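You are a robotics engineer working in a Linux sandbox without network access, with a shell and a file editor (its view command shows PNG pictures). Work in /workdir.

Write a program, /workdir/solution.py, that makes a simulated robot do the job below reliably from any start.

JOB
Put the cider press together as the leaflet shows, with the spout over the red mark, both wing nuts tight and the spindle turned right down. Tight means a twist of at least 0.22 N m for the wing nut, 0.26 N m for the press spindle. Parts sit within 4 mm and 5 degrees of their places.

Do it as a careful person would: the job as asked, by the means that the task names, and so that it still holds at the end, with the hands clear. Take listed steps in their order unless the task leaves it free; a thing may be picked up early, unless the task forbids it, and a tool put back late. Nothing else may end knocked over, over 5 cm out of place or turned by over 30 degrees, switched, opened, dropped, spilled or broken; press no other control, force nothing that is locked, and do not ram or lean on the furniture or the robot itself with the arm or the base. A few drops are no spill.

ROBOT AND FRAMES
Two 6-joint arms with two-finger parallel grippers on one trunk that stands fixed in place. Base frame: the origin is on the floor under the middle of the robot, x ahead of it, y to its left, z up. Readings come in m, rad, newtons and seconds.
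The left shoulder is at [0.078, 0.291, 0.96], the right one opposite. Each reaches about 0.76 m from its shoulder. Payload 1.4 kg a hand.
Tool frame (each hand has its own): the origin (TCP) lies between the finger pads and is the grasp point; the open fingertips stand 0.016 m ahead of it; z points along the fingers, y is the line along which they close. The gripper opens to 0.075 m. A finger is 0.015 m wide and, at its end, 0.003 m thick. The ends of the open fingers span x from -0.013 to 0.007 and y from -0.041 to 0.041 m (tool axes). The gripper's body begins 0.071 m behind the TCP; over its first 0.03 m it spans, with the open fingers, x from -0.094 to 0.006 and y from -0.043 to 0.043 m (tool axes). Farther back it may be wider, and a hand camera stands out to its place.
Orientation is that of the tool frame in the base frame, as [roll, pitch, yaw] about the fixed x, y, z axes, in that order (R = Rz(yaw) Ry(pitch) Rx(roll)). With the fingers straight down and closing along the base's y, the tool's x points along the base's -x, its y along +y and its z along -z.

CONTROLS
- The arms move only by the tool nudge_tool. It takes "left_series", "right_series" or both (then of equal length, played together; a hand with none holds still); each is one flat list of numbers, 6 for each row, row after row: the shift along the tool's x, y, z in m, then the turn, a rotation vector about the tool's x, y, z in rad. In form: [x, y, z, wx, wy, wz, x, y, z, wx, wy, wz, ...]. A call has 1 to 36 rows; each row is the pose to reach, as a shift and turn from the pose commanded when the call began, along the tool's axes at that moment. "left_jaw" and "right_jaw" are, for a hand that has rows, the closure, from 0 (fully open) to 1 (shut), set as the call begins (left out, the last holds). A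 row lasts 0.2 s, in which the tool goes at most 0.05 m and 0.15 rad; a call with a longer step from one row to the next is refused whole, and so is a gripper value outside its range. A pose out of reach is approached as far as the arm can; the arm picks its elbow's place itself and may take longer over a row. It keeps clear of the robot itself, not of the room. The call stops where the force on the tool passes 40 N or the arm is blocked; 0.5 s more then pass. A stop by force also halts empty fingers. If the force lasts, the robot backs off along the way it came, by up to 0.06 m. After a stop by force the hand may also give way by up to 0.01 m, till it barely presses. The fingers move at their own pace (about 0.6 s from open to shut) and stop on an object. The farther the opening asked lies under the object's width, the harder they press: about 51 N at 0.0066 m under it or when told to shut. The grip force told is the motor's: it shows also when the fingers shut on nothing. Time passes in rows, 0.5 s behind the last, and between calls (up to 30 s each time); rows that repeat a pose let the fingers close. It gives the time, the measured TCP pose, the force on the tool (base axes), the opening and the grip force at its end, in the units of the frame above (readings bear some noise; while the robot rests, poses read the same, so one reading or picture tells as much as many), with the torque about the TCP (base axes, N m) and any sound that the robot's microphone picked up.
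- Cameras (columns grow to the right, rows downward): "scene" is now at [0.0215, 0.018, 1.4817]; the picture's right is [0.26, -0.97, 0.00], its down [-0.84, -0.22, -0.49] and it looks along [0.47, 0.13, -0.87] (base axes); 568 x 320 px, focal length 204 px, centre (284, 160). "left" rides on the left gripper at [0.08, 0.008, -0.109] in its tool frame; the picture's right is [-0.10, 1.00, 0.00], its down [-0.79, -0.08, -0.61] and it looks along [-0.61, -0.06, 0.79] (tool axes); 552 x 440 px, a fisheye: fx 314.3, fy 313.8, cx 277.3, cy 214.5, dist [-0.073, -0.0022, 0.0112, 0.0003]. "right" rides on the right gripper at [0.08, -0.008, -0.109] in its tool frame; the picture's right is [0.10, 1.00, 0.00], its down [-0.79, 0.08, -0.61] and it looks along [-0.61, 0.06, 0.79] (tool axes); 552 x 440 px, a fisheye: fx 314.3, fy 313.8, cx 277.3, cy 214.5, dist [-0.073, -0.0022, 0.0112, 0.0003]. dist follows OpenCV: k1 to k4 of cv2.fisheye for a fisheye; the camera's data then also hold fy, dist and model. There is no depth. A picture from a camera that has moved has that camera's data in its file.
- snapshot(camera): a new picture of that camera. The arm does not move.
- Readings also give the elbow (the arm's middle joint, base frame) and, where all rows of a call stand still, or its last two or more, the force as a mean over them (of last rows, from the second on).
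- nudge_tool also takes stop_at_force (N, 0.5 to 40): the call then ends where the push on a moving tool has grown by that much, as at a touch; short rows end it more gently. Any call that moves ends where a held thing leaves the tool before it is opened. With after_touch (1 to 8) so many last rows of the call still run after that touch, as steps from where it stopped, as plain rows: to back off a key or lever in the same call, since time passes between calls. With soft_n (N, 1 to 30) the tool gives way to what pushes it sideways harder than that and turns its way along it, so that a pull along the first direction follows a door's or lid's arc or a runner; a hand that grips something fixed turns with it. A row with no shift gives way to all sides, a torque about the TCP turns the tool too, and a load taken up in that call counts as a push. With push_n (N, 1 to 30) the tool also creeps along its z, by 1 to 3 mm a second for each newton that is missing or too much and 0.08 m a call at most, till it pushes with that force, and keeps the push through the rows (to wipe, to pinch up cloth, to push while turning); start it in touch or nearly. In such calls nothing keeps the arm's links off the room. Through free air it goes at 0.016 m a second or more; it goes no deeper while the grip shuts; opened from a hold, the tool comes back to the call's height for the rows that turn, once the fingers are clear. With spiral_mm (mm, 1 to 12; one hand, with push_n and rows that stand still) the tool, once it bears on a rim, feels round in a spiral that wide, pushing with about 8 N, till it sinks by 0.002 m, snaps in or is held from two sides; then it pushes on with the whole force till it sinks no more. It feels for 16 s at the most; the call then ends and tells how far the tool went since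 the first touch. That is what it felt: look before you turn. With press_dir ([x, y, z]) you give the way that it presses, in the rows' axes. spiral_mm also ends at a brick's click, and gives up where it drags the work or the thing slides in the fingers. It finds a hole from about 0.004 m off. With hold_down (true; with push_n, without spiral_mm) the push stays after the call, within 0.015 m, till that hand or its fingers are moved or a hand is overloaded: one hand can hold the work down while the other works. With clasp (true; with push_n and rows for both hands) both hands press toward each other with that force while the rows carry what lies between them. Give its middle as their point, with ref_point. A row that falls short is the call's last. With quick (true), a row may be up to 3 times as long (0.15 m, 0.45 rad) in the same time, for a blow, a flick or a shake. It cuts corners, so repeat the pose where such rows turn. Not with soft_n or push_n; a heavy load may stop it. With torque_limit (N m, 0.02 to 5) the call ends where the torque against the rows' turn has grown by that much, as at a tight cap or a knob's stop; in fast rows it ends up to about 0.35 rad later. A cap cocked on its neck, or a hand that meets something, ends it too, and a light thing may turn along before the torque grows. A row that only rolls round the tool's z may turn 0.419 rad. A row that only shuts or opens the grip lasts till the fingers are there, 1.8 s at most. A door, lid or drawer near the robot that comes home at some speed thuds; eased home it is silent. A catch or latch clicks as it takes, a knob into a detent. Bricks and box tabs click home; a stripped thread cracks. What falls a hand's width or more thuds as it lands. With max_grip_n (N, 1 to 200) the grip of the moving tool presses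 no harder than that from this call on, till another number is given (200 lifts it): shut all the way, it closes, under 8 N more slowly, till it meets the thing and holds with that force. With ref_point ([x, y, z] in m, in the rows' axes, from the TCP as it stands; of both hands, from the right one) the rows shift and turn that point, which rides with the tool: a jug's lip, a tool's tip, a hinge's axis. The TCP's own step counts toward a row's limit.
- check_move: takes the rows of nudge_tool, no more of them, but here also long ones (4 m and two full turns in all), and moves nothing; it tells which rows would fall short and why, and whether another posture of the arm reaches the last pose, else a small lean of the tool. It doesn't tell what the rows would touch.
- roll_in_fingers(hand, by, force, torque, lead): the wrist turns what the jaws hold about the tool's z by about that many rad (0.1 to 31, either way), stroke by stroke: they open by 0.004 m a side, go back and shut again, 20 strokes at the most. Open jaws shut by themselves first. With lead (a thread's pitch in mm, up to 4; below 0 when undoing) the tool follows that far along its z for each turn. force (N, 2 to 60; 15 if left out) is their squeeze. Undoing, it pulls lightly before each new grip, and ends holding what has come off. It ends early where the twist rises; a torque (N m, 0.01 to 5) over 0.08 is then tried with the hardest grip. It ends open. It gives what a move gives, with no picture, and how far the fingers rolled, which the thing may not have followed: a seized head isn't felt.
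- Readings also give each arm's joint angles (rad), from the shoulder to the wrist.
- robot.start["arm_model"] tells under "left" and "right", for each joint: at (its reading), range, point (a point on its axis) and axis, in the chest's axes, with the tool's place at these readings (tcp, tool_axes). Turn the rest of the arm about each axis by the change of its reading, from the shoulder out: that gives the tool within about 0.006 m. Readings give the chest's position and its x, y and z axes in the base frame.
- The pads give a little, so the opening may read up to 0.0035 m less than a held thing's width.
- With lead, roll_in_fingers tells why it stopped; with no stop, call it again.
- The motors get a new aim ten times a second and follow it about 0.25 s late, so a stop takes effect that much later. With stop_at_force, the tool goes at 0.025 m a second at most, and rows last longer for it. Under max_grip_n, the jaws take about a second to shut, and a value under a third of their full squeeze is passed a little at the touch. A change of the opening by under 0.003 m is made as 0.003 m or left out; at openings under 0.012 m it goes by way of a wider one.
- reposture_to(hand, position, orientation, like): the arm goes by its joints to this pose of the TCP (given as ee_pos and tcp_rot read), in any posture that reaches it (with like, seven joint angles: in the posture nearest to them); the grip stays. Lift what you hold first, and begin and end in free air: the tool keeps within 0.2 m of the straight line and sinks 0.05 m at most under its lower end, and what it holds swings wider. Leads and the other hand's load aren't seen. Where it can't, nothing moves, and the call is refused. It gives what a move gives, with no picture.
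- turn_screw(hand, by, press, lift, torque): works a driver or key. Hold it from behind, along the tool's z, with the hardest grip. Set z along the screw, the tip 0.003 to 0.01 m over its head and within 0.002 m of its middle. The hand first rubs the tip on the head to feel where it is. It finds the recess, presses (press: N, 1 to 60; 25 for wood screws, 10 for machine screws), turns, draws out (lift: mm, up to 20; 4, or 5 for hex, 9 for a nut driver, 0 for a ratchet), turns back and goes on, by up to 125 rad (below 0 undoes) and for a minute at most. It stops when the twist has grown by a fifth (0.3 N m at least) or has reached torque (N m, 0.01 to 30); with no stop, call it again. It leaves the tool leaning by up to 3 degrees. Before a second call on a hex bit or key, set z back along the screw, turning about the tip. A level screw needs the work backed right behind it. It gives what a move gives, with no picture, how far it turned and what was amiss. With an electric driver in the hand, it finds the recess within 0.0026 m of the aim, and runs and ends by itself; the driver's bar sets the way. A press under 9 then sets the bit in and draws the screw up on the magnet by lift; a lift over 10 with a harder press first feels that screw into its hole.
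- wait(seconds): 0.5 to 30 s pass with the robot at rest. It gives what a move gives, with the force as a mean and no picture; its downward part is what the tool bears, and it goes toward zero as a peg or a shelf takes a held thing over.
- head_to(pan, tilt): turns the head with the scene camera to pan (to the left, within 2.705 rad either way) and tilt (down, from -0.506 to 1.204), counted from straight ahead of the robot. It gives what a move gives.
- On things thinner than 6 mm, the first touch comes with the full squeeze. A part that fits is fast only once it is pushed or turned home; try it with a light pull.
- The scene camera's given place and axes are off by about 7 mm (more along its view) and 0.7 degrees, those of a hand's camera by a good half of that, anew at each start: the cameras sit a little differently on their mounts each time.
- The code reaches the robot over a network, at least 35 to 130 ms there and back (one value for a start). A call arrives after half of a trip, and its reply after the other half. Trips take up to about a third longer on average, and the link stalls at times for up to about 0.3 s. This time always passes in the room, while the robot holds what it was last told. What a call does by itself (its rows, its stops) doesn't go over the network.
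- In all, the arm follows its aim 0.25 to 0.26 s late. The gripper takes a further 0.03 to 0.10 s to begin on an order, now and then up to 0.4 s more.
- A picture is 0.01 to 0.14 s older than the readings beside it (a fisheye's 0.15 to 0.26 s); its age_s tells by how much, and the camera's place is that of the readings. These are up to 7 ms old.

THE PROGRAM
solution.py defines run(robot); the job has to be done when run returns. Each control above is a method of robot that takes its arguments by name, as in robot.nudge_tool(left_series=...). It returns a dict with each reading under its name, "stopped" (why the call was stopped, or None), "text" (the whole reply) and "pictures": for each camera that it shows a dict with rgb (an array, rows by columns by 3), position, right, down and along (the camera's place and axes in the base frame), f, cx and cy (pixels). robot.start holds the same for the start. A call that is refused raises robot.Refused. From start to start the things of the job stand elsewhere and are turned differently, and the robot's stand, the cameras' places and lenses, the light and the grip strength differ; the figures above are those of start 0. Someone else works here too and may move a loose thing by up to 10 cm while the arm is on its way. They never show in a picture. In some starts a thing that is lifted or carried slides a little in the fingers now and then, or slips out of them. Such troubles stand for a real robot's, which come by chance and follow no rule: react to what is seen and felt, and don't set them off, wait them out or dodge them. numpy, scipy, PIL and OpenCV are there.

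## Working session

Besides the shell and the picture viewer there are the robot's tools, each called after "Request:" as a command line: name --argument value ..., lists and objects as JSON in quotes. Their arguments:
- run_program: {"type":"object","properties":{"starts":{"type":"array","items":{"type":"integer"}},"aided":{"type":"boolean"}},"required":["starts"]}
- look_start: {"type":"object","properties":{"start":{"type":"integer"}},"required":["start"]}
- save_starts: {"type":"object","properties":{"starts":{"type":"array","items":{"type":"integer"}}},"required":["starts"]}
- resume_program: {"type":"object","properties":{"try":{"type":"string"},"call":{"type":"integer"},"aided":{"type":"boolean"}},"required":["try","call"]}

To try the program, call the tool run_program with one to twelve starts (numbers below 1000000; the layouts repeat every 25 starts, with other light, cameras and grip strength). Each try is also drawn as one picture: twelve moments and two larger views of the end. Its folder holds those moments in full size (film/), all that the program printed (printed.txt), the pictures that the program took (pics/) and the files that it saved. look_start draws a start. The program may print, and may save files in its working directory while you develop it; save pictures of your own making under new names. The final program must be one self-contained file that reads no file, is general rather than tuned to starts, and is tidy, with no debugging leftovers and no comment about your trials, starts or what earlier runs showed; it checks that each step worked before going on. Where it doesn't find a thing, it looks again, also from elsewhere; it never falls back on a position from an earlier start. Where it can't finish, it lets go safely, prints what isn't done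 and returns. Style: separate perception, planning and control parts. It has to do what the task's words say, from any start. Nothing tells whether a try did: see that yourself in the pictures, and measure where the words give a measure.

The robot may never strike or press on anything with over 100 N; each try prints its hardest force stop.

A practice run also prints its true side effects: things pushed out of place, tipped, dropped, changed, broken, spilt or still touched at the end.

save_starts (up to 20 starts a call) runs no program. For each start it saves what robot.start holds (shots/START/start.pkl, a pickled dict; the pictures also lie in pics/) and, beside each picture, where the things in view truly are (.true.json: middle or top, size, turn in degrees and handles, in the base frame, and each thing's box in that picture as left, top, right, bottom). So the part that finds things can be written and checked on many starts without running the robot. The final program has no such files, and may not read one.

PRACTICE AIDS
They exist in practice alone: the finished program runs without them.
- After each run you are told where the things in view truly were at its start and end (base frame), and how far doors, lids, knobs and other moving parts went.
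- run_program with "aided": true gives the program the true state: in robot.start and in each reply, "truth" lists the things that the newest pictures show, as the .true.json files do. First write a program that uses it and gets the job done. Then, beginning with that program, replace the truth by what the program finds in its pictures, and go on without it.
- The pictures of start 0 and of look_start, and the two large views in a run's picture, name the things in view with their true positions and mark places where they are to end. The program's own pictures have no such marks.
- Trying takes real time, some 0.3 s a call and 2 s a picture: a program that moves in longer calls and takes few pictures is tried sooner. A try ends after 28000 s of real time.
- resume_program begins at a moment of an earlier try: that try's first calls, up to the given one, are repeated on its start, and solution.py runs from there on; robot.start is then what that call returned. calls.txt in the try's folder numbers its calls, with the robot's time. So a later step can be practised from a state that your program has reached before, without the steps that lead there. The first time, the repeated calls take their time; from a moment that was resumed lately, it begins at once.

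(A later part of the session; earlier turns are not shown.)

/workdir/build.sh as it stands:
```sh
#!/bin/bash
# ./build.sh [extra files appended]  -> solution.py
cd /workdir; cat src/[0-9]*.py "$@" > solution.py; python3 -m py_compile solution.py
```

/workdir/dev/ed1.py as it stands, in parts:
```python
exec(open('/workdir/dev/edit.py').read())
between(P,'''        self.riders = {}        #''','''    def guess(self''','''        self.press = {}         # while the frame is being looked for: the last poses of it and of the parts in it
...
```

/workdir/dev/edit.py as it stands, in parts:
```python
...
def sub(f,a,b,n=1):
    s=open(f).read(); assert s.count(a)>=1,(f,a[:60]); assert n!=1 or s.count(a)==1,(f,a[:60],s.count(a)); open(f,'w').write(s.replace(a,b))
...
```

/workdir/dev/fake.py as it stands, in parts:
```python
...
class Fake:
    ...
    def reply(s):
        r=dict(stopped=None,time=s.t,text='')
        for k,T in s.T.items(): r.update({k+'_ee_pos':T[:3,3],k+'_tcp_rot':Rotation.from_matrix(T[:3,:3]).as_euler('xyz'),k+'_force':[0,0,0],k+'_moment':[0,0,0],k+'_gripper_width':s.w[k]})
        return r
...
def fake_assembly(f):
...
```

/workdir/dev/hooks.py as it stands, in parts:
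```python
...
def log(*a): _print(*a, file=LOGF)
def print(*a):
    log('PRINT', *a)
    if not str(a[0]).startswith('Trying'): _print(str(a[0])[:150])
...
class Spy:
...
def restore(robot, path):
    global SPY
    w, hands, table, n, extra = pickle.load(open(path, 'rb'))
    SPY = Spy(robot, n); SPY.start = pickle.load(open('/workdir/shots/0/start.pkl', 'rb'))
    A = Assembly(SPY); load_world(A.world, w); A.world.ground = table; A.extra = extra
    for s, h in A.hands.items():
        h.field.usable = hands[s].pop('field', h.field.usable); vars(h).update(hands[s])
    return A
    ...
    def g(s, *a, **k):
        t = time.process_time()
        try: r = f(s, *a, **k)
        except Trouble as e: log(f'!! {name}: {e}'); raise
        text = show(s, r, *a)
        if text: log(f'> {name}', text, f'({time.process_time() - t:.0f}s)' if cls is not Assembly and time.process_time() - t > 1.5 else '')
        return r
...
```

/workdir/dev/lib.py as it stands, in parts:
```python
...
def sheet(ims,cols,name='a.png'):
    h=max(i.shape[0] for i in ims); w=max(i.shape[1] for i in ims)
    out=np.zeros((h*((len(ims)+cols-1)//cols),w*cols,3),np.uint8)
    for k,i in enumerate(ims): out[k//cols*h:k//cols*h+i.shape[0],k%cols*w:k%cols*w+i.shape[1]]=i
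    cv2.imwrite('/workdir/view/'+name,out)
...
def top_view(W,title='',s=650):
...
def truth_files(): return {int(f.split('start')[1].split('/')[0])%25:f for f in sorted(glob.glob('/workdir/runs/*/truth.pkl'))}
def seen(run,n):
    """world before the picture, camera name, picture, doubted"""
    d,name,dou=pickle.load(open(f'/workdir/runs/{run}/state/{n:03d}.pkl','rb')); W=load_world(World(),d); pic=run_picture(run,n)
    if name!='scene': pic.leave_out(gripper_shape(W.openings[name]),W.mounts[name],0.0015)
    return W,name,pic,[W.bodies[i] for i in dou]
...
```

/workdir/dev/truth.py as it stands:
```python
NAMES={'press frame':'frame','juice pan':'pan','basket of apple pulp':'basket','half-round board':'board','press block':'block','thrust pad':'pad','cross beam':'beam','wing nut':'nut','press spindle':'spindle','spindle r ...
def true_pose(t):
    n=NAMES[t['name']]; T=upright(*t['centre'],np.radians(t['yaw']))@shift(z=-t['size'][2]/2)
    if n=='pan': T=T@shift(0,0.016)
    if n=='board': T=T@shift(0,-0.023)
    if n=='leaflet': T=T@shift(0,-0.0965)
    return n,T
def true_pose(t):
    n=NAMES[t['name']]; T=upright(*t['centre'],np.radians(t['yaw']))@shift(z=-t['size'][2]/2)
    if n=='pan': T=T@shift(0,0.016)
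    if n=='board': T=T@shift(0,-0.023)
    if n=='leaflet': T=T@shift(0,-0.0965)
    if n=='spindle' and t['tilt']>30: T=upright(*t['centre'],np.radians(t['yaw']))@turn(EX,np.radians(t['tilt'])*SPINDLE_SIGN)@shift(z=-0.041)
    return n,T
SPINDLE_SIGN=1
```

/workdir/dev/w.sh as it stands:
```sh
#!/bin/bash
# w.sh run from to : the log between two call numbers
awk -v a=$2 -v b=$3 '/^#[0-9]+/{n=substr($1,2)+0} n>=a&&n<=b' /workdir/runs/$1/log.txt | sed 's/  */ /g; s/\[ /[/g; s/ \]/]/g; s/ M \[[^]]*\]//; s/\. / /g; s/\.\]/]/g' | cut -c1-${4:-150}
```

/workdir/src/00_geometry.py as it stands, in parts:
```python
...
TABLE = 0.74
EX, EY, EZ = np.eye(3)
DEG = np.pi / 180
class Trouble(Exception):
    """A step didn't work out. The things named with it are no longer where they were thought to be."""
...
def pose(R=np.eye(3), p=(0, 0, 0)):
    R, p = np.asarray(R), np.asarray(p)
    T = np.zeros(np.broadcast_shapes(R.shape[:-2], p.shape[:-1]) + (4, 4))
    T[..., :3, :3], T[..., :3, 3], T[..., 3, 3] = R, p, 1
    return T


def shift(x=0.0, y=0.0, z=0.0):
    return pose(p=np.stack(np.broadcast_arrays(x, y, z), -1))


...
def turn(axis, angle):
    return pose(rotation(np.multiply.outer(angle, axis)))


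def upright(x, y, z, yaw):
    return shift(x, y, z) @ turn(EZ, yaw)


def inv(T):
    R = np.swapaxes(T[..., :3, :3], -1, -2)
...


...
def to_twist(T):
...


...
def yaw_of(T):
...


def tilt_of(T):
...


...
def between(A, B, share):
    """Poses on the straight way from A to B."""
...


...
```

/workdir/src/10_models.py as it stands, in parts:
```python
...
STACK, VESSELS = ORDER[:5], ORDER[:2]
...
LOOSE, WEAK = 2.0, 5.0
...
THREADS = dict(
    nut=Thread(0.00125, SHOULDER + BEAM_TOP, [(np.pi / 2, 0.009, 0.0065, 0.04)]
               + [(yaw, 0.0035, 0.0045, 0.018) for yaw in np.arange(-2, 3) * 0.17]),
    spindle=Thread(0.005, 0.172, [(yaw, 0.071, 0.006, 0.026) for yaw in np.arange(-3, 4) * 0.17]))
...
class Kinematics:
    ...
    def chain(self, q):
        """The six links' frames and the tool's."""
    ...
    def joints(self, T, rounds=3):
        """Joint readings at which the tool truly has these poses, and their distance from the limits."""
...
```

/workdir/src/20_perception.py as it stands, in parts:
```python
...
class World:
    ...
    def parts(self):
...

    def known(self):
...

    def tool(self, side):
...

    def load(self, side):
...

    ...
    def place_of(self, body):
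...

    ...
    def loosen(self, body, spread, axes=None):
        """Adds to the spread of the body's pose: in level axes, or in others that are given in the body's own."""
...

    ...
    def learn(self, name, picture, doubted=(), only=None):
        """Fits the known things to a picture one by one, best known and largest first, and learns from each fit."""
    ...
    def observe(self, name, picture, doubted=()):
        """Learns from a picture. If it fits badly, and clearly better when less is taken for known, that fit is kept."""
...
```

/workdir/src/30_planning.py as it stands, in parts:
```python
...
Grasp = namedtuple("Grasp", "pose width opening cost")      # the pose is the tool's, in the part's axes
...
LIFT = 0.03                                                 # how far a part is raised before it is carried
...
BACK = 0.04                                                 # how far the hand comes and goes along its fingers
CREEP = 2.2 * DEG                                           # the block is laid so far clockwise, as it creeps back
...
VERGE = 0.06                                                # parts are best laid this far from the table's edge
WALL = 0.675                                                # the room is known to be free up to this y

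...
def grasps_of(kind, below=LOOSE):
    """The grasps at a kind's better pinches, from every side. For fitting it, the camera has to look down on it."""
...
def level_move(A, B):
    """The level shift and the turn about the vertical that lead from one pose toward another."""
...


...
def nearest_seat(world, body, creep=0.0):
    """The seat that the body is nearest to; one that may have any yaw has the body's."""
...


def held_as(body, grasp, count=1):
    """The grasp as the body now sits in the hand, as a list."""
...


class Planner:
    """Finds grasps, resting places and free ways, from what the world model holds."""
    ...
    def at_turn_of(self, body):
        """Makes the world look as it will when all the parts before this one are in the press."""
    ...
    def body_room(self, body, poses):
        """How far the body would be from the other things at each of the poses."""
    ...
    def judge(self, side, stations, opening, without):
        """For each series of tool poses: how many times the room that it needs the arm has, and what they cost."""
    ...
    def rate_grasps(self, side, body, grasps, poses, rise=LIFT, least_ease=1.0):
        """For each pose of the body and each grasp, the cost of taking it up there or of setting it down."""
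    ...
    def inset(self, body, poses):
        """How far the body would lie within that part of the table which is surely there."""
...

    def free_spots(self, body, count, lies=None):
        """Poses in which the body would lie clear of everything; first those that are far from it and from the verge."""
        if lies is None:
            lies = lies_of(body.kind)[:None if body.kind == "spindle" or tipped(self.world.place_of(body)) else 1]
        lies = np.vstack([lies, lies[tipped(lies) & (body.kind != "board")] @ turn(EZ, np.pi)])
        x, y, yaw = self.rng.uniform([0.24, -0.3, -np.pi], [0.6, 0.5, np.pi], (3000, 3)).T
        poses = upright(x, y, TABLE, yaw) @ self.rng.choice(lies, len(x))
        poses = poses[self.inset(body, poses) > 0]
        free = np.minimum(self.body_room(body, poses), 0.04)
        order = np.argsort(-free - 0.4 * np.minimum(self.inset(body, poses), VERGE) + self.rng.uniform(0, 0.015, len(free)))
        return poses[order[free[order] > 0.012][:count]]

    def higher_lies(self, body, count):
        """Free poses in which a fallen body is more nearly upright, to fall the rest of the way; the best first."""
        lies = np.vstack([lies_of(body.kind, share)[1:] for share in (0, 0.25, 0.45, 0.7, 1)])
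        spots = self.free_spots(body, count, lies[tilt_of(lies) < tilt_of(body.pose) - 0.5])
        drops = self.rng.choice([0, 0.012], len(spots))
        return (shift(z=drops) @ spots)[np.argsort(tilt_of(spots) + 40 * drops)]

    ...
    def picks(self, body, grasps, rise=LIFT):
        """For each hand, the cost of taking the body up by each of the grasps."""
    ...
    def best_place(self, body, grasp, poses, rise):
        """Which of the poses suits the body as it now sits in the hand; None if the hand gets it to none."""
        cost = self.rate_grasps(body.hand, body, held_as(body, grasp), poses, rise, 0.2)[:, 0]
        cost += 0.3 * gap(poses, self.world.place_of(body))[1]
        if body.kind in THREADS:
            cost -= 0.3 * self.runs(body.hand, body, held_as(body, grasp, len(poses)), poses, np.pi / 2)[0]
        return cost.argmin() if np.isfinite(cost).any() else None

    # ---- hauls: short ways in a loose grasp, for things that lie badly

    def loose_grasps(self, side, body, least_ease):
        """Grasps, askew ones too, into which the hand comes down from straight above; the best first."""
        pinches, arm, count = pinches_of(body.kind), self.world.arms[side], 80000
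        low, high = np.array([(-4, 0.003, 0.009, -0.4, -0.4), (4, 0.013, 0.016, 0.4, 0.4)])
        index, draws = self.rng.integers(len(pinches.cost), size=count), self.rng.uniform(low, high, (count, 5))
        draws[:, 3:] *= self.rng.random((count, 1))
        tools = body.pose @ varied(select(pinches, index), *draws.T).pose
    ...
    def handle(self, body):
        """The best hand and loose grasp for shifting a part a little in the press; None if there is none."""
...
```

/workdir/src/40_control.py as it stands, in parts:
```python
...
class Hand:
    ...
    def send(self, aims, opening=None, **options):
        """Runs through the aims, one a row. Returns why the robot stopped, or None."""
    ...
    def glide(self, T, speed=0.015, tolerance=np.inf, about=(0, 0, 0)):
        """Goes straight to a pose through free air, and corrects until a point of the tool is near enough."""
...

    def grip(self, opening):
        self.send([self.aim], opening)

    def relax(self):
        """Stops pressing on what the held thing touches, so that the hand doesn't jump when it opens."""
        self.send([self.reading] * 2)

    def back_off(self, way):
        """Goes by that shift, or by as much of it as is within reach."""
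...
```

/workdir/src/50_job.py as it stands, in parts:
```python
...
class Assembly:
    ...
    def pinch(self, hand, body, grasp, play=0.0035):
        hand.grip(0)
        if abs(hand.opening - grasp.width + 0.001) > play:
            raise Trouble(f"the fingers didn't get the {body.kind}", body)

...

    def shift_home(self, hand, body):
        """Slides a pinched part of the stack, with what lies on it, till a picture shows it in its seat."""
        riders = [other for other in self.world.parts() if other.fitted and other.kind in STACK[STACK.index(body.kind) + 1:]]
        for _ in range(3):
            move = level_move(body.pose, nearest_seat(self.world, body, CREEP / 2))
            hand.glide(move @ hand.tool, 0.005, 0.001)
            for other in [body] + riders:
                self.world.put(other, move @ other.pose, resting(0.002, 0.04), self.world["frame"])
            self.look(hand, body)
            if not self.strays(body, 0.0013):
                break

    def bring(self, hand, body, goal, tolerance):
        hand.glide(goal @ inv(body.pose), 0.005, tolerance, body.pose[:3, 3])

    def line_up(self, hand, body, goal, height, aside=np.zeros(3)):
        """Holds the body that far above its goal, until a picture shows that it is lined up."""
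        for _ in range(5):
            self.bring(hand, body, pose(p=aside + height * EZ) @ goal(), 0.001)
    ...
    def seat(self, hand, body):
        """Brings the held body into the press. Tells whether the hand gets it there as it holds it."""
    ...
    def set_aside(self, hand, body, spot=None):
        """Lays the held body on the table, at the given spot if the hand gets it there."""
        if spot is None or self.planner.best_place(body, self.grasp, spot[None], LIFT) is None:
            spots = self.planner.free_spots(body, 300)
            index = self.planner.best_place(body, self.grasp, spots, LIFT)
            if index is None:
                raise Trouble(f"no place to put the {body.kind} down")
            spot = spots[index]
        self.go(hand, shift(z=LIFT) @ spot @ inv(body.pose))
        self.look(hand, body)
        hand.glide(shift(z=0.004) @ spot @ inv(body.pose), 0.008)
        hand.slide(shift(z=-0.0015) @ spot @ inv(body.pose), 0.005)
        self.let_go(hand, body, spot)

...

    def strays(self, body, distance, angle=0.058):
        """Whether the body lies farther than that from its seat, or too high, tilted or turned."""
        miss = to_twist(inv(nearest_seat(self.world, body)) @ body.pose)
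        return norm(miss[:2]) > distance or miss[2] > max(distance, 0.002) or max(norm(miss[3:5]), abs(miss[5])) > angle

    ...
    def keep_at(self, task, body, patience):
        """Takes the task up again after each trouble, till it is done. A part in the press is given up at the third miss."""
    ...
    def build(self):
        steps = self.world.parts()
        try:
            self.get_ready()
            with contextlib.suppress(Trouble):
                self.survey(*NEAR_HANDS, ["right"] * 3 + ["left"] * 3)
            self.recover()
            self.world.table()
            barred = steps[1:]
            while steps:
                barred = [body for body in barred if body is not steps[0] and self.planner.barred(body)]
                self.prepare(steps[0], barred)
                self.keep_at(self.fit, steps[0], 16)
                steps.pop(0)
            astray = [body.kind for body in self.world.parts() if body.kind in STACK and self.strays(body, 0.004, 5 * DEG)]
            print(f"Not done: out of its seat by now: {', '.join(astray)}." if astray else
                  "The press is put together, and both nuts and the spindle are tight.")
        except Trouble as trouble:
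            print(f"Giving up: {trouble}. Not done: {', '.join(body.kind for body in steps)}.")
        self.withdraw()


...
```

```bash
cd /workdir
cat > /tmp/e.py <<'E'
exec(open('/workdir/dev/edit.py').read())
sub(C,'''    def grip(self, opening):
        self.send([self.aim], opening)
''','''    def grip(self, opening):
        self.send([self.aim], opening)

    def ease_shut(self):
        """Closes slowly before it squeezes, so that a thing which lies askew isn't flung round."""
        for force in (5, 200):
            self.send([self.aim], 0, max_grip_n=force)
''')
sub(J,'''        hand.grip(0)
        if abs(hand.opening''','''        if body.fitted and body.kind in THREADS:
            hand.grip(0)
        else:
            hand.ease_shut()
        if abs(hand.opening''')
between(J,'    def shift_home(','    def bring(','''    def shift_home(self, hand, body):
        """Slides a pinched part of the stack, with what lies on it, into its seat. The rest of the press shows how far."""
        world, above = self.world, STACK[STACK.index(body.kind) + 1:]
        moved = [body] + [other for other in world.parts() if other.fitted and other.kind in above]
        for _ in range(4):
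            held = inv(hand.tool) @ body.pose
            hand.glide(level_move(body.pose, nearest_seat(world, body, CREEP)) @ hand.tool, 0.005, 0.001)
            picture = self.picture(hand)
            world.learn(hand.side, picture, only=[other for other in world.known() if other.fitted and other not in moved])
            move = level_move(body.pose, hand.tool @ held)
            for other in moved:
                other.pose = move @ other.pose
                world.loosen(other, [0.0005, 0.002, 0, 0, 0, 0.04], turn(EZ, yaw_of(inv(other.pose) @ hand.tool)))
            world.learn(hand.side, picture, only=moved)
            if not self.strays(body, 0.0013):
                break

''')
sub(J,'''        if spot is None or self.planner.best_place(body, self.grasp, spot[None], LIFT) is None:
            spots = self.planner.free_spots(body, 300)
            index = self.planner.best_place(body, self.grasp, spots, LIFT)
            if index is None:
                raise Trouble(f"no place to put the {body.kind} down")
            spot = spots[index]
''','''        spot = self.planner.resting_place(body, self.grasp, spot)
''')
sub(L,'''    # ---- hauls: short ways''','''    def resting_place(self, body, grasp, wanted):
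        """Where the held body can be laid down: at the spot that may be wanted, at a roomy one, or at any free one."""
        choices = (self.free_spots(body, count) for count in (300, 3000, 3000, 3000))
        for spots in itertools.chain([] if wanted is None else [wanted[None]], choices):
            index = self.best_place(body, grasp, spots, LIFT)
            if index is not None:
                return spots[index]
        raise Trouble(f"no place to put the {body.kind} down")

    # ---- hauls: short ways''')
sub(J,'''    def strays(self, body, distance, angle=0.058):
        """Whether the body lies farther than that from its seat, or too high, tilted or turned."""
        miss = to_twist(inv(nearest_seat(self.world, body)) @ body.pose)''','''    def strays(self, body, distance, angle=0.058, creep=CREEP / 2):
        """Whether the body lies farther than that from its seat, or too high, tilted or turned."""
        miss = to_twist(inv(nearest_seat(self.world, body, creep)) @ body.pose)''')
sub(J,"self.strays(body, 0.004, 5 * DEG)]","self.strays(body, 0.004, 5 * DEG, 0)]")
E
python /tmp/e.py; grep -n "def yaw_of" -A4 src/00_geometry.py; cat dev/edit.py; cat > dev/v3.py <<'E'
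exec(open('/workdir/dev/lib.py').read())
W,name,pic,dou=seen('031_start198',185); W.observe(name,pic,dou); W.ground=pickle.load(open('/workdir/runs/031_start198/state/fit7.pkl','rb'))[2]
P=Planner(W); b=W['block']; g=Grasp(np.eye(4),0.044,0.06,0)
for count in (300,300,3000,3000,3000):
    s=P.free_spots(b,count); t=time.time(); c=P.rate_grasps(b.hand,b,held_as(b,g),s,LIFT,0.2)[:,0]; print(len(s),np.isfinite(c).sum(),time.time()-t,s[np.isfinite(c),:2,3][:5].tolist())
print(W.place_of(b)[:3,3], P.inset(b,W.place_of(b)[None]), W.ground)
E
python dev/v3.py
```

```text
88:def yaw_of(T):
89-    return np.arctan2(T[..., 1, 0], T[..., 0, 0])
90-
91-
92-def tilt_of(T):
import re
def sub(f,a,b,n=1):
    s=open(f).read(); assert s.count(a)>=1,(f,a[:60]); assert n!=1 or s.count(a)==1,(f,a[:60],s.count(a)); open(f,'w').write(s.replace(a,b))
def between(f,a,b,new):
    s=open(f).read(); i=s.index(a); j=s.index(b,i) if b else len(s); open(f,'w').write(s[:i]+new+s[j:])
G,M,P,L,C,J=['/workdir/src/'+n for n in ('00_geometry.py','10_models.py','20_perception.py','30_planning.py','40_control.py','50_job.py')]
300 0 0.009882211685180664 []
300 0 0.009152412414550781 []
591 0 0.021744966506958008 []
565 0 0.022022724151611328 []
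574 1 0.025419950485229492 [[0.29257167109101007, 0.2695578456675854]]
[ 0.591 -0.197  0.764] [0.107] [[ 0.288  0.488]
 [ 0.237  0.205]
 [ 0.249 -0.071]
 [ 0.296 -0.14 ]
 [ 0.354 -0.207]
 [ 0.355 -0.208]
 [ 0.498 -0.33 ]
 [ 0.501 -0.332]
 [ 0.518 -0.338]
 [ 0.694 -0.353]
 [ 0.832 -0.352]
 [ 0.838 -0.346]
 [ 0.839 -0.285]
 [ 0.832  0.038]
 [ 0.825  0.074]
 [ 0.722  0.236]
 [ 0.715  0.245]
 [ 0.712  0.248]
 [ 0.428  0.485]
 [ 0.42   0.491]
 [ 0.407  0.498]
 [ 0.397  0.501]
 [ 0.382  0.503]
 [ 0.367  0.502]
 [ 0.295  0.498]
 [ 0.295  0.497]]
```

```bash
cd /workdir && cat > /tmp/e.py <<'E'
exec(open('/workdir/dev/edit.py').read())
sub(L,'''        """Where the held body can be laid down: at the spot that may be wanted, at a roomy one, or at any free one."""
        choices = (self.free_spots(body, count) for count in (300, 3000, 3000, 3000))
''','''        """Where the held body can be laid down: at a wanted spot, at a roomy one, at any free one, or about here."""
        here = self.world.place_of(body)[:2, 3] + np.array([[-0.05], [0.05]])
        choices = (self.free_spots(body, count, area) for count, area in ((300, YARD), (3000, YARD), (3000, YARD), (3000, here)))
''')
sub(L,"def free_spots(self, body, count, lies=None):","def free_spots(self, body, count, area=YARD, lies=None):")
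sub(L,"self.rng.uniform([0.24, -0.3, -np.pi], [0.6, 0.5, np.pi], (3000, 3)).T","self.rng.uniform([*area[0], -np.pi], [*area[1], np.pi], (3000, 3)).T")
sub(L,"self.free_spots(body, count, lies[tilt_of","self.free_spots(body, count, YARD, lies[tilt_of")
sub(L,"WALL = 0.675 ","YARD = (0.24, -0.3), (0.6, 0.5)                             # the corners of the area in which parts are laid aside\nWALL = 0.675 ")
E
python /tmp/e.py; cat > dev/v3.py <<'E'
exec(open('/workdir/dev/lib.py').read())
W,name,pic,dou=seen('031_start198',185); W.observe(name,pic,dou); W.ground=pickle.load(open('/workdir/runs/031_start198/state/fit7.pkl','rb'))[2]
P=Planner(W); b=W['block']; g=Grasp(np.eye(4),0.044,0.06,0)
for i in range(8): print(P.resting_place(b,g,None)[:2,3])
E
python dev/v3.py; grep -n "saved" runs/031_start197/log.txt; cat dev/ex13.py; cat dev/p3.py; cat dev/fake.py; cat par.sh
```

```text
45:== saved survey37 call 37
68:== saved survey54 call 54
114:== saved fit2 call 91
150:== saved fit3 call 120
190:== saved fit6 call 152
264:== saved fit7 call 214
293:== saved fit8 call 235
346:== saved fit10 call 280
404:== saved fit4 call 329
714:== saved fit11 call 559
952:== saved fit12 call 732
1319:== saved fit9 call 1007


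def run(robot):
    A = restore(robot, '/workdir/runs/022_start118/state/fit3.pkl'); W = A.world; SPY.n = 146
    load_world(W, pickle.load(open('/workdir/runs/022_start118/state/147.pkl', 'rb'))[0])
    h = A.hands['left']; h._read(robot.start); h.aim = h.reading
    W['board'].may_be_tipped = True
    try:
        A.survey(np.array([0.33, -0.05]), 0.13)
        A.keep_at(A.fit, W['board'])
    except Exception:
        log(traceback.format_exc())
exec(open('/workdir/dev/fake.py').read())
import traceback,builtins,resource
F=truth_files(); args=sys.argv[2:]; screws='s' in args; only=[a for a in args if a.isalpha() and a!='s']
for k in ([int(a) for a in args if a.isdigit()] or sorted(F))[int(sys.argv[1])::2]:
    A=fake_assembly(F[k]); W=A.world; t=time.time(); out=[]; A.get_ready=lambda:0; A.survey=lambda *a:0
    def print(*a):
        if A.log[-1:]!=[m:='!'+a[0][14:40]] and 'together' not in a[0]: A.log.append(m)
    if not screws: A.screw_down=lambda b:True
    keep=A.keep_at
    def keep_at(task,b,n):
        A.log.clear(); t1=time.time(); A.strokes=0
        try:
            if only and b.kind not in only and task==A.fit: raise Trouble('skip')
            keep(task,b,n)
        except Exception as e:
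            if not isinstance(e,Trouble): traceback.print_exc(limit=-3)
            A.log.append('X'); W.put(b,seats(W,b)[0][0],resting(0.001,0.01)); b.fitted=True
            for h in A.hands.values(): A.robot.T[h.side]=h.arm.overhead(0.22,0.5*h.arm.sign,1.06); h._read(A.robot.reply()); h.aim=h.reading
        if (not only or b.kind in only) and task!=A.straighten: out.append((b.kind[:3] if task==A.fit else 'early')+' '+''.join(A.log)+(f'+{A.strokes}' if A.strokes>1 else '')+(f'({time.time()-t1:.0f}s)' if time.time()-t1>8 else ''))
    A.keep_at=keep_at; A.build()
    builtins.print(k,'|'.join(out),f'{time.time()-t:.0f}s sim {A.robot.t:.0f}s',flush=True)
builtins.print("rss",resource.getrusage(0).ru_maxrss//1024)
"""kinematic stand-in: perfect perception, no physics"""
exec(open('/workdir/dev/lib.py').read())
class Fake:
    Refused=RuntimeError
    def __init__(s):
        s.start=start_data(0); s.T={k:read_tool(s.start,k) for k in ('left','right')}; s.w={'left':OPEN,'right':OPEN}; s.t=0; s.n=0; s.looks=0; s.width=0
    def reply(s):
        r=dict(stopped=None,time=s.t,text='')
        for k,T in s.T.items(): r.update({k+'_ee_pos':T[:3,3],k+'_tcp_rot':Rotation.from_matrix(T[:3,:3]).as_euler('xyz'),k+'_force':[0,0,0],k+'_moment':[0,0,0],k+'_gripper_width':s.w[k]})
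        return r
    def nudge_tool(s,**k):
        side='left' if 'left_series' in k else 'right'; rows=np.array(k[side+'_series']).reshape(-1,6); assert len(rows)<=36
        P=s.T[side]@from_twist(np.vstack([np.zeros(6),rows])); d,a=gap(P[:-1],P[1:]); assert d.max()<0.05 and a.max()<0.15,(d.max(),a.max())
        m=Kinematics(side).ideal_joints(P)[1].min(); assert m>-0.001,m
        s.T[side]=P[-1]; s.t+=0.2*len(rows)+0.6; s.n+=1
        if side+'_jaw' in k: s.w[side]=max(OPEN*(1-k[side+'_jaw']),s.width if k[side+'_jaw']==1 else 0)
        return s.reply()
def fake_assembly(f):
    r=Fake(); A=Assembly(r); W=A.world
    for t in pickle.load(open(f,'rb')):
        n,T=true_pose(t); b=[b for b in W.all(n) if b.pose is None][0]; W.put(b,T,resting(0.001,0.01)); b.sure=True
    W.table()
    for side,h in A.hands.items():
        r.T[side]=h.arm.overhead(0.22,0.5*h.arm.sign,1.06); h._read(r.reply()); h.aim=h.reading; W.mounts[side]=h.nominal_mount
    def observe(*d):
        r.looks+=1
        for b in W.known(): b.support=0.8
    W.observe=W.learn=observe; W.doubt=lambda *a:0; A.picture=lambda h:1
    pinch,pick,twist=A.pinch,A.pick,A.twist; A.log=[]; A.strokes=0
    def p(hand,body,grasp,*a): r.width=grasp.width; return pinch(hand,body,grasp,*a)
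    def q(hand,body,grasp,*a): A.log.append(hand.side[0]+f'{180-tilt_of(body.pose@grasp.pose)/DEG:.0f}'); return pick(hand,body,grasp,*a)
    def t(hand,body,*a): A.strokes+=1; return twist(hand,body,*a)[0], W.place_of(body)[2,3]-TABLE<THREADS[body.kind].home+0.0005
    def h(body,hl):
        D=hl.way[-1]; m=apply(body.pose,body.shape.middle); A.log.append(f"H{hl.side[0]}{body.kind[:2]}w{hl.grasp.width*1e3:.0f}c{hl.grasp.cost:.1f}{'^' if hl.way[1,2,3]>0.01 else '_'}{norm(apply(D,m)-m)*100:.0f}/{yaw_of(D)/DEG:.0f} "); return haul(body,hl)
    haul=A.haul; A.pinch,A.pick,A.twist,A.haul=p,q,t,h; W.choose=lambda n,p,b,poses,sp,base=None: W.put(b,poses[0],sp,base)
    return A
#!/bin/bash
# runs a dev script twice (arg 0 and 1) in parallel
export OMP_NUM_THREADS=1 OPENBLAS_NUM_THREADS=1; cd /workdir
timeout 570 python3 $1 0 "${@:2}" > /tmp/a0 2>&1 & timeout 570 python3 $1 1 "${@:2}" > /tmp/a1 2>&1; wait; cat /tmp/a0 /tmp/a1Traceback (most recent call last):
  File "/workdir/dev/v3.py", line 4, in <module>
    for i in range(8): print(P.resting_place(b,g,None)[:2,3])
                             ~~~~~~~~~~~~~~~^^^^^^^^^^
  File "/workdir/src/30_planning.py", line 378, in resting_place
    raise Trouble(f"no place to put the {body.kind} down")
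Trouble: no place to put the block down
```

```bash
cd /workdir && cat > dev/v3.py <<'E'
exec(open('/workdir/dev/lib.py').read())
W,name,pic,dou=seen('031_start198',185); W.observe(name,pic,dou); W.ground=pickle.load(open('/workdir/runs/031_start198/state/fit7.pkl','rb'))[2]
P=Planner(W); b=W['block']; g=Grasp(np.eye(4),0.044,0.06,0)
T=W.place_of(b); here=upright(*T[:2,3],TABLE,yaw_of(T))[None]
tools=here@inv(b.pose); st=np.stack([tools, shift(z=LIFT) @ tools, tools @ shift(z=-BACK / 2), tools @ shift(z=-BACK)], 1)
print(P.judge('right',st,0.06,[b]),W.arms['right'].joints(st[0]),P.body_room(b,here))
for area in (YARD,T[:2,3]+np.array([[-0.05],[0.05]])):
  for i in range(3):
    s=P.free_spots(b,3000,area); tools=s@inv(b.pose); st=np.stack([tools, shift(z=LIFT) @ tools, tools @ shift(z=-BACK / 2), tools @ shift(z=-BACK)], 1)
    e=P.judge('right',st,0.06,[b])[0]; print(len(s),np.isfinite(e).sum(),(e>0.2).sum(),np.sort(e)[-5:])
sheet([top_view(W,s=900),cv2.imread('/workdir/runs/031_start198/ov/185.jpg')],2)
E
python dev/v3.py
```

```text
(array([-inf]), array([inf])) (array([[ 0.083,  1.357,  0.556,  0.95 ,  0.981, -1.121],
       [ 0.083,  1.321,  0.509,  1.034,  0.981, -1.122],
       [ 0.062,  1.298,  0.612,  0.968,  0.975, -1.146],
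       [ 0.041,  1.249,  0.648,  0.996,  0.97 , -1.171]]), array([0.119, 0.078, 0.175, 0.216])) [0.017]
582 95 1 [0.036 0.045 0.064 0.081 0.32 ]
555 75 0 [-0.158 -0.028 -0.019  0.016  0.158]
591 95 0 [-0.065 -0.047  0.034  0.144  0.144]
1554 405 0 [-1.63  -1.627 -1.577 -1.56  -1.55 ]
1519 426 0 [-1.59  -1.562 -1.558 -1.537 -1.527]
1531 388 0 [-1.588 -1.57  -1.543 -1.532 -1.501]
```

View /workdir/view/a.png

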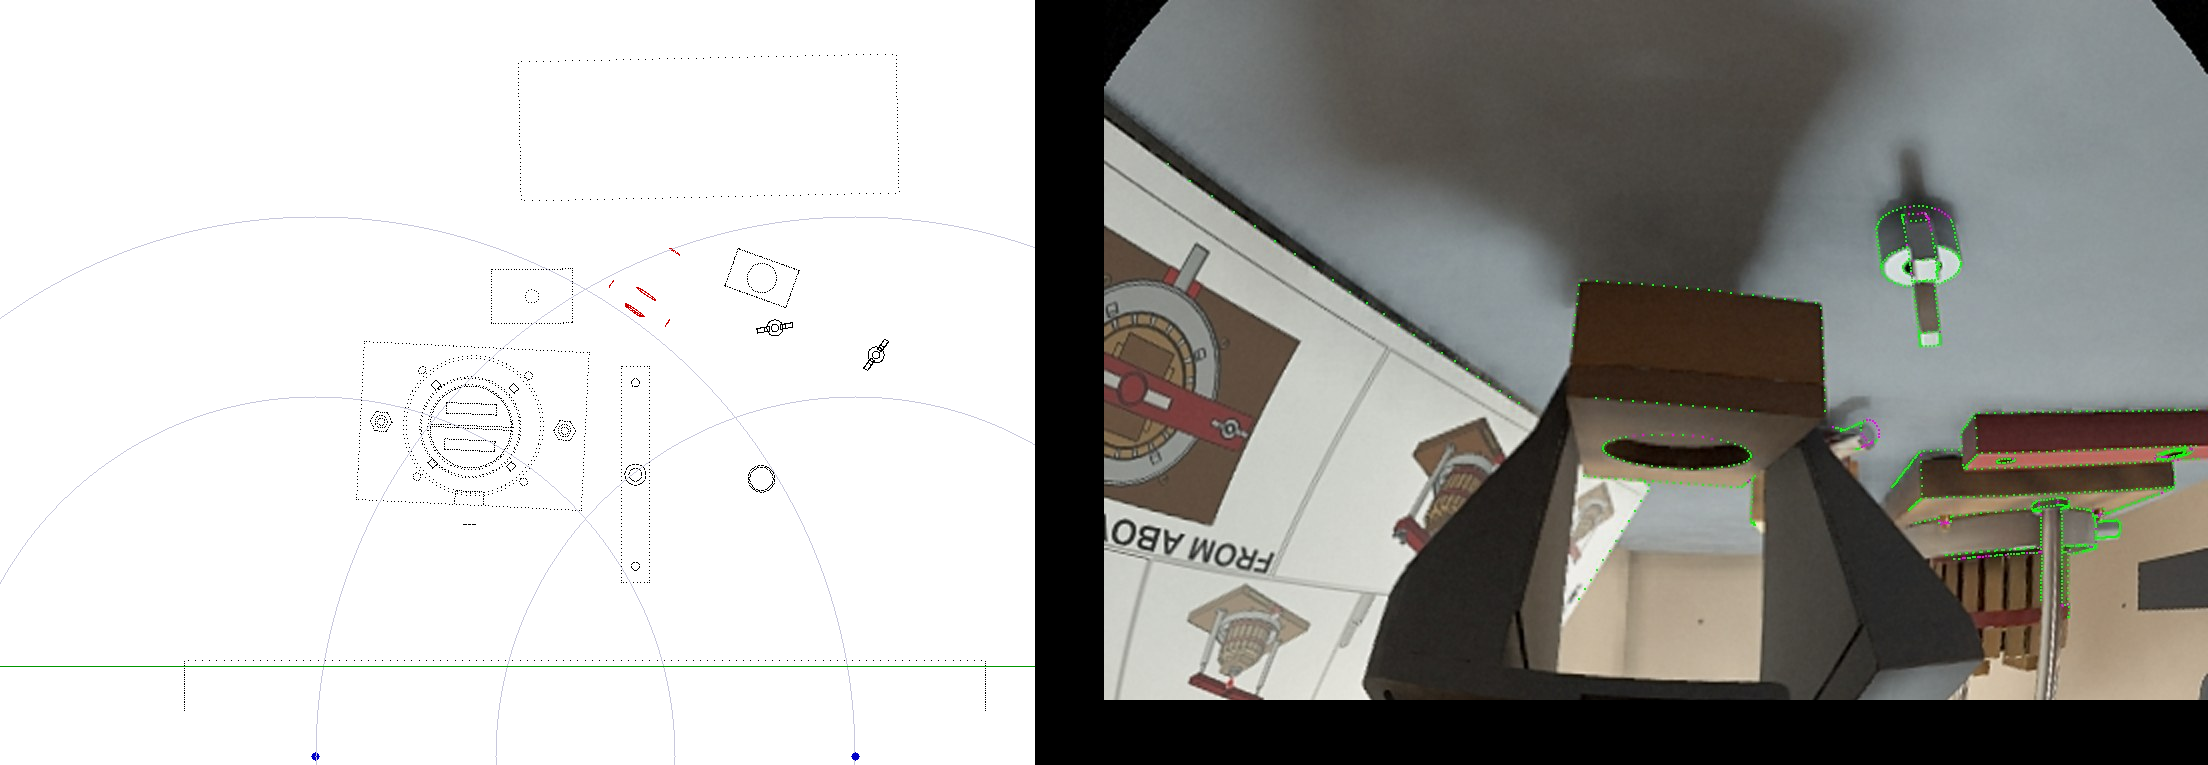

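```bash
cd /workdir && cat > /tmp/e.py <<'E'
exec(open('/workdir/dev/edit.py').read())
sub(L,'''        choices = (self.free_spots(body, count, area) for count, area in ((300, YARD), (3000, YARD), (3000, YARD), (3000, here)))
        for spots in itertools.chain([] if wanted is None else [wanted[None]], choices):
            index = self.best_place(body, grasp, spots, LIFT)
''','''        choices = (self.free_spots(body, count, area) for count, area in ((300, YARD), (3000, YARD), (3000, here)))
        for spots in itertools.chain([] if wanted is None else [wanted[None]], choices):
            index = self.best_place(body, grasp, shift(z=0.004) @ spots, LIFT)      # the fingertips may graze the table
''')
E
python /tmp/e.py; cat > dev/v3.py <<'E'
exec(open('/workdir/dev/lib.py').read())
W,name,pic,dou=seen('031_start198',185); W.observe(name,pic,dou); W.ground=pickle.load(open('/workdir/runs/031_start198/state/fit7.pkl','rb'))[2]
P=Planner(W); b=W['block']; g=Grasp(np.eye(4),0.044,0.06,0)
for i in range(4): print(P.resting_place(b,g,None)[:2,3])
E
python dev/v3.py
cat > dev/ex15.py <<'E'


def run(robot):
    A = restore(robot, '/workdir/runs/031_start197/state/fit12.pkl'); W = A.world
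    A.busy = min(A.hands, key=lambda s: abs(W.tool(s)[1, 3]))
    try:
        A.keep_at(A.straighten, W['block'], 5)
        log('grip force', A.hands[A.busy].reply[A.busy + '_grasp_force'])
        for d in ([0, 0.004], [0.003, 0], [0, -0.004], [-0.003, 0.002]):
            real = globals()['nearest_seat']
            globals()['nearest_seat'] = lambda w, b, c=0.0: real(w, b, c) @ shift(*d)
            A.keep_at(A.straighten, W['block'], 2)
            globals()['nearest_seat'] = real
            log('DISPLACED', d)
            A.keep_at(A.straighten, W['block'], 5)
    except Exception:
        log(traceback.format_exc())
E
./build.sh dev/hooks.py dev/ex15.py
```

```text
[0.28  0.242]
[ 0.424 -0.135]
[0.275 0.224]
[0.282 0.26 ]
```

Request:
resume_program --try "031_start197" --call 732 --aided true

```text
start 197: the program ran to its end; ended at 1596 s after 150 calls; force stops 0; side effects: none; picture: runs/032_start197/film.png
truly, at the start (base frame, m): press frame middle [0.46, 0.16, 0.844], turned -91.0 degrees; juice pan middle [0.438, 0.423, 0.752], turned -82.0 degrees; basket of apple pulp middle [0.645, 0.261, 0.785], turned 30.0 degrees; half-round board middle [0.583, -0.309, 0.756], turned -56.0 degrees; half-round board middle [0.635, -0.163, 0.756], turned 1.0 degrees; press block middle [0.299, 0.034, 0.751], turned -67.0 degrees; thrust pad middle [0.336, -0.348, 0.751], turned -118.0 degrees; cross beam middle [0.471, -0.062, 0.749], turned 12.0 degrees; wing nut middle [0.374, -0.213, 0.75], turned -161.0 degrees; wing nut middle [0.379, -0.16, 0.75], turned -123.0 degrees; press spindle middle [0.641, 0.122, 0.751], turned 99.0 degrees
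truly, at the end (base frame, m): press frame middle [0.46, 0.16, 0.844], turned -91.0 degrees; juice pan middle [0.443, 0.162, 0.778], turned -91.0 degrees; basket of apple pulp middle [0.459, 0.161, 0.815], turned 22.0 degrees; half-round board middle [0.436, 0.16, 0.858], turned 89.0 degrees; half-round board middle [0.482, 0.161, 0.858], turned -92.0 degrees; press block middle [0.455, 0.157, 0.885], turned 94.0 degrees; thrust pad middle [0.454, 0.157, 0.901], turned 36.0 degrees; cross beam middle [0.459, 0.161, 0.931], turned -91.0 degrees; wing nut middle [0.457, 0.058, 0.95], turned -36.0 degrees; wing nut middle [0.462, 0.262, 0.95], turned -76.0 degrees; press spindle middle [0.641, 0.122, 0.751], turned 99.0 degrees; spindle rest middle [0.635, 0.067, 0.757], turned -79.0 degrees
```

```bash
cd /workdir && grep -vE "^#" runs/032_start197/log.txt | sed -E 's/(fra|lea|pan|bas|bea|res|boa|nut|spi)[0-9.]{4} //g' | cut -c1-130 | head -70; ./dev/w.sh 032_start197 733 765 150 | grep "^#"
```

```text
> handle block r w44 lean 66 (2s)
  see#735 blo0.63 pad0.48 0.3s
  see#738 blo0.58 pad0.40 0.3s
> shift_home block [ -0.1  -0.4 134.5] yaw 177 tilt 0.2 TRUE [  1  -1 135] yaw 177 tilt 0 
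  see#753 blo0.65(1.4mm,1.6) pad0.40 0.3s
> straighten block True [  1.   -0.1 134.5] yaw 179 tilt 0.2 TRUE [  1  -1 134] yaw 178 tilt 0 
grip force 0.1
> handle block r w44 lean 52 (2s)
  see#755 blo0.72 pad0.57(1.3mm,0.1) 0.5s
  see#758 blo0.59 pad0.54 0.2s
> shift_home block [  0.1  -3.8 134.5] yaw 178 tilt 0.2 TRUE [ -1  -3 135] yaw -180 tilt 0 
  see#769 blo0.68(2.4mm,2.0) pad0.58(2.0mm,0.1) 0.7s
> straighten block True [ -1.2  -1.8 134.5] yaw 180 tilt 0.2 TRUE [ -1  -3 134] yaw -180 tilt 0 
DISPLACED [0, 0.004]
> straighten block True [ -1.2  -1.8 134.5] yaw 180 tilt 0.2 TRUE [ -1  -3 134] yaw -180 tilt 0 
> handle block l w44 lean 50 (2s)
  see#772 blo0.72 pad0.59 0.4s
  see#775 blo0.65 pad0.65 0.3s
> shift_home block [ -3.8   0.2 134.5] yaw 178 tilt 0.2 TRUE [ -3  -1 134] yaw 176 tilt 0 
  see#785 blo0.71(1.3mm,1.6) pad0.56 0.6s
> straighten block True [ -2.8   0.8 134.5] yaw 177 tilt 0.2 TRUE [ -3  -1 134] yaw 176 tilt 0 
DISPLACED [0.003, 0]
> handle block r w44 lean 54 (3s)
  see#788 blo0.74 pad0.58 0.5s
  see#792 blo0.63 pad0.49 0.3s
> shift_home block [ -1.3  -0.4 134.5] yaw 178 tilt 0.2 TRUE [ -3  -4 134] yaw -179 tilt 0 
  see#803 blo0.73(2.6mm,3.1) pad0.54 0.6s
> straighten block False [ -3.4  -1.3 134.5] yaw -179 tilt 0.2 TRUE [ -3  -4 134] yaw -179 tilt 0 
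> handle block r w44 lean 54 (3s)
  see#805 blo0.68 pad0.52 0.5s
  see#809 blo0.65 pad0.52 0.3s
> shift_home block [ -0.9  -1.2 134.5] yaw 178 tilt 0.1 TRUE [  0  -3 134] yaw 178 tilt 0 
  see#818 blo0.74(1.1mm,0.2) pad0.47(1.6mm,1.0) 0.7s
> straighten block True [ -0.5  -0.9 134.5] yaw 178 tilt 0.1 TRUE [  0  -2 134] yaw 178 tilt 0 
> handle block l w44 lean 49 (3s)
> hemmed yes 
  see#822 blo0.69 pad0.57 0.5s
  see#825 blo0.65 pad0.46 0.5s
> shift_home block [ -0.9   3.5 134.5] yaw 178 tilt 0.1 TRUE [ -1   3 134] yaw 178 tilt 0 
  see#836 blo0.77(1.0mm,0.1) pad0.59 0.6s
> straighten block True [ -0.3   4.5 134.5] yaw 178 tilt 0.1 TRUE [  0   4 134] yaw 178 tilt 0 
DISPLACED [0, -0.004]
> handle block l w44 lean 70 (3s)
  see#838 blo0.57 pad0.62 0.3s
  see#842 blo0.57 pad0.62 0.3s
> shift_home block [ -0.3  -0.4 134.5] yaw 178 tilt 0.1 TRUE [ -3  -3 136] yaw -177 tilt 0 
  see#851 blo0.73(1.4mm,0.8) pad0.61(1.6mm,0.4) 0.4s
> straighten block True [  0.7  -1.2 134.5] yaw 179 tilt 0.1 TRUE [ -2  -4 134] yaw -177 tilt 0 
> handle block r w44 lean 52 (3s)
  see#854 blo0.68(2.8mm,3.9) pad0.59 0.6s
  see#857 blo0.69 pad0.63 0.3s
> shift_home block [  3.5  -1.5 134.5] yaw 177 tilt 0.1 TRUE [  4  -4 134] yaw 175 tilt 0 
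  see#866 blo0.72(2.0mm,1.9) pad0.55 0.6s
> straighten block False [  4.8  -2.8 134.5] yaw 175 tilt 0.1 TRUE [  5  -5 134] yaw 175 tilt 0 
> handle block l w44 lean 74 (3s)
  see#869 blo0.73 pad0.62 0.3s
  see#872 blo0.52 pad0.81 0.3s
> shift_home block [  3.6  -2.1 134.5] yaw 178 tilt 0.1 TRUE [  2  -5 137] yaw -175 tilt 0 
  see#882 blo0.78(2.3mm,2.0) pad0.54(1.8mm,0.1) 0.4s
> straighten block False [  5.8  -2.7 134.5] yaw 180 tilt 0.1 TRUE [  3  -5 134] yaw -175 tilt 0 
!! keep_at: the block didn't get into its place
Traceback (most recent call last):
  File "solution.py", line 2500, in run
    A.keep_at(A.straighten, W['block'], 2)
    ~~~~~~~~~^^^^^^^^^^^^^^^^^^^^^^^^^^^^^
  File "solution.py", line 2456, in g
    try: r = f(s, *a, **k)
             ~^^^^^^^^^^^^
  File "solution.py", line 2300, in keep_at
    raise Trouble(f"the {body.kind} didn't get into its place")
#733 1362s l n12 [134.7 292.5 -124.2] [-10.8 7.2 -35.7] {'jaw': 0.0} F [2 2 2] w 75.0 
#734 1369s r n30 [389.5 608.1 14.6] [-39.4 -47.6 -34.3] {'jaw': 0.18} F [-3 -6 0] w 61.8 
#736 1371s r n4 [13.8 -2.2 7.6] [0.1 0.1 0] F [-1 0 2] w 61.8 
#737 1372s r n4 [13.9 -0.3 6.5] [-0.1 0.1 0.1] F [-1 -4 1] w 61.8 
#739 1374s r n2 [-0.1 -0.6 1.2] [0.1 -0 0] F [-2 -3 2] w 61.8 
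#740 1376s r n1 [0 0 0] [0 0 0] {'max_grip_n': 5, 'jaw': 1.0} F [2 3 2] w 44.4 
#741 1377s r n1 [0 0 0] [0 0 0] {'max_grip_n': 200, 'jaw': 1.0} F [-3 -6 1] w 43.5 
#742 1379s r n6 [0.3 2.1 3.4] [3.7 0 1.7] F [-3 -8 1] w 43.5 
#743 1380s r n3 [-0 -0.7 -0.2] [0.5 -0.2 0.4] F [2 4 2] w 43.5 
#744 1381s r n2 [-0.1 -0.9 -0.4] [0.1 0.1 -0] F [4 8 2] w 43.5 
#746 1382s r n3 [-0.1 -2.8 -0.9] [-0.3 -0.1 0.2] F [4 8 1] w 43.5 
#747 1383s r n2 [0 -0.7 -0.2] [-0.1 0 -0.1] F [3 8 1] w 43.5 
#748 1384s r n2 [-0 -0.6 -0.1] [-0.1 0.1 -0.2] F [2 2 0] w 43.5 
#750 1385s r n2 [0 -0.5 0.1] [0.1 -0.1 0.3] F [3 8 0] w 43.5 
#751 1386s r n1 [0 0 0] [0 0 0] {'jaw': 0.18} F [1 3 -1] w 61.5 
#752 1388s r n5 [-25.8 1 -10.7] [0.3 0.2 -0.4] F [0 1 -2] w 61.5 
#754 1392s r n5 [-5.6 6.2 -2.8] [-0.7 13.4 -4.1] {'jaw': 0.19} F [-4 -10 -2] w 61.5 
#756 1394s r n4 [14.3 -0.6 9.8] [0.1 0.3 0.2] F [3 6 2] w 61.5 
#757 1396s r n4 [10.3 1.5 8.1] [-0.4 -0.2 0.3] F [0 -1 0] w 61.5 
#759 1397s r n2 [0.9 0.9 0.2] [-0.2 0 -0.1] F [2 5 1] w 61.5 
#760 1400s r n1 [0 0 0] [0 0 0] {'max_grip_n': 5, 'jaw': 1.0} F [4 7 2] w 43.8 
#761 1401s r n1 [0 0 0] [0 0 0] {'max_grip_n': 200, 'jaw': 1.0} F [4 9 1] w 43.5 
#762 1402s r n3 [3.7 2.5 -1.9] [0.1 0.1 0.2] F [-3 -6 -2] w 43.5 
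#764 1403s r n3 [1.4 1 -1] [-0 0 0.1] F [1 -2 0] w 43.5 
```

```bash
cd /workdir && cat dev/p7.py; cat > dev/v4.py <<'E'
exec(open('/workdir/dev/fake.py').read())
F=truth_files()
for k in sorted(F)[int(sys.argv[1])::2]:
    A=fake_assembly(F[k]); W=A.world; P=A.planner; out=[]
    for kind,at in (('basket',W['board']),('board',W['block']),('block',W['beam']),('block',W['spindle'])):
        with P.at_turn_of(at):
            b=W[kind]; g=grasps_of(kind,WEAK); c=P.picks(b,g,0.003)
            s=min(c,key=lambda s:c[s].min()); i=c[s].argmin(); h=P.handle(b)
            out.append(f"{kind[:3]} {np.isfinite(c[s]).sum()} c{c[s].min():.1f} l{180-tilt_of(b.pose@g.pose[i])/DEG:.0f} {'H' if h else '-'}")
    print(k,round(yaw_of(W['frame'].pose)/DEG),' | '.join(out),flush=True)
E
./par.sh dev/v4.py
```

```text
exec(open('/workdir/dev/fake.py').read())
F=truth_files()
for k in [0,3,13,19][int(sys.argv[1])::2]:
    A=fake_assembly(F[k]); W=A.world
    for b in W.parts()[:-1]:
        W.put(b,seats(W,b)[0][0],resting(0.001,0.01)); b.fitted=True
        if b.kind in('basket','board') or b is W.parts()[-2]:
            c=b if b.kind!='nut' else W['block']
            c.pose=c.pose@shift(0.003,0.002)@turn(EZ,0.05); t=time.time()
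            r=A.straighten(c); print(k,c.kind,r,gap(c.pose,nearest_seat(W,c)),f'{time.time()-t:.0f}s')
0 180 bas 140 c0.8 l8 H | boa 65 c1.1 l8 H | blo 506 c0.5 l15 H | blo 112 c1.3 l45 H
2 -89 bas 92 c0.8 l22 H | boa 41 c1.2 l22 H | blo 276 c0.5 l15 H | blo 44 c1.6 l75 H
4 -93 bas 151 c0.8 l8 H | boa 79 c1.1 l8 H | blo 230 c0.5 l15 H | blo 12 c2.0 l82 H
6 84 bas 147 c0.8 l8 H | boa 74 c1.1 l8 H | blo 231 c0.5 l15 H | blo 11 c2.0 l52 H
8 -99 bas 147 c0.8 l8 H | boa 75 c1.1 l8 H | blo 230 c0.5 l15 H | blo 14 c2.0 l52 H
10 -90 bas 140 c0.8 l22 H | boa 68 c1.1 l8 H | blo 288 c0.5 l15 H | blo 46 c1.6 l75 H
12 -90 bas 131 c0.8 l22 H | boa 61 c1.1 l8 H | blo 302 c0.5 l15 H | blo 54 c1.6 l75 H
14 4 bas 132 c0.8 l8 H | boa 79 c1.1 l8 H | blo 525 c0.5 l15 H | blo 106 c1.3 l45 H
16 -88 bas 141 c0.8 l22 H | boa 68 c1.1 l8 H | blo 294 c0.5 l15 H | blo 46 c1.6 l75 H
18 -90 bas 88 c0.8 l22 H | boa 41 c1.2 l22 H | blo 268 c0.6 l15 H | blo 44 c1.6 l75 H
20 -90 bas 145 c0.8 l8 H | boa 71 c1.1 l8 H | blo 224 c0.5 l15 H | blo 8 c3.5 l45 H
22 -91 bas 131 c0.8 l22 H | boa 63 c1.1 l8 H | blo 302 c0.5 l15 H | blo 51 c1.6 l75 H
24 -87 bas 143 c0.8 l8 H | boa 68 c1.1 l8 H | blo 217 c0.5 l15 H | blo 7 c5.8 l8 H
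1 -88 bas 147 c0.8 l8 H | boa 72 c1.1 l8 H | blo 233 c0.5 l15 H | blo 17 c1.9 l82 H
3 85 bas 147 c0.8 l8 H | boa 76 c1.1 l8 H | blo 232 c0.5 l15 H | blo 16 c1.9 l82 H
5 -4 bas 129 c0.8 l22 H | boa 81 c1.1 l8 H | blo 531 c0.5 l15 H | blo 102 c1.3 l45 H
7 -90 bas 145 c0.8 l8 H | boa 69 c1.1 l8 H | blo 240 c0.5 l15 H | blo 44 c1.6 l45 H
9 -86 bas 147 c0.8 l8 H | boa 67 c1.1 l8 H | blo 237 c0.5 l15 H | blo 17 c1.9 l60 H
11 -93 bas 92 c0.8 l23 H | boa 41 c1.2 l30 H | blo 276 c0.5 l15 H | blo 44 c1.6 l75 H
13 3 bas 138 c0.8 l8 H | boa 77 c1.1 l8 H | blo 485 c0.5 l15 H | blo 117 c1.4 l45 H
15 -92 bas 136 c0.8 l23 H | boa 66 c1.1 l8 H | blo 292 c0.5 l15 H | blo 42 c1.6 l75 H
17 -91 bas 113 c0.8 l22 H | boa 61 c1.2 l8 H | blo 294 c0.5 l15 H | blo 54 c1.6 l75 H
19 5 bas 133 c0.8 l7 H | boa 79 c1.1 l7 H | blo 559 c0.5 l15 H | blo 96 c1.3 l38 H
21 -91 bas 97 c0.8 l22 H | boa 52 c1.2 l22 H | blo 284 c0.5 l15 H | blo 44 c1.6 l75 H
23 -93 bas 113 c0.8 l23 H | boa 61 c1.2 l8 H | blo 296 c0.5 l15 H | blo 54 c1.6 l75 H
```

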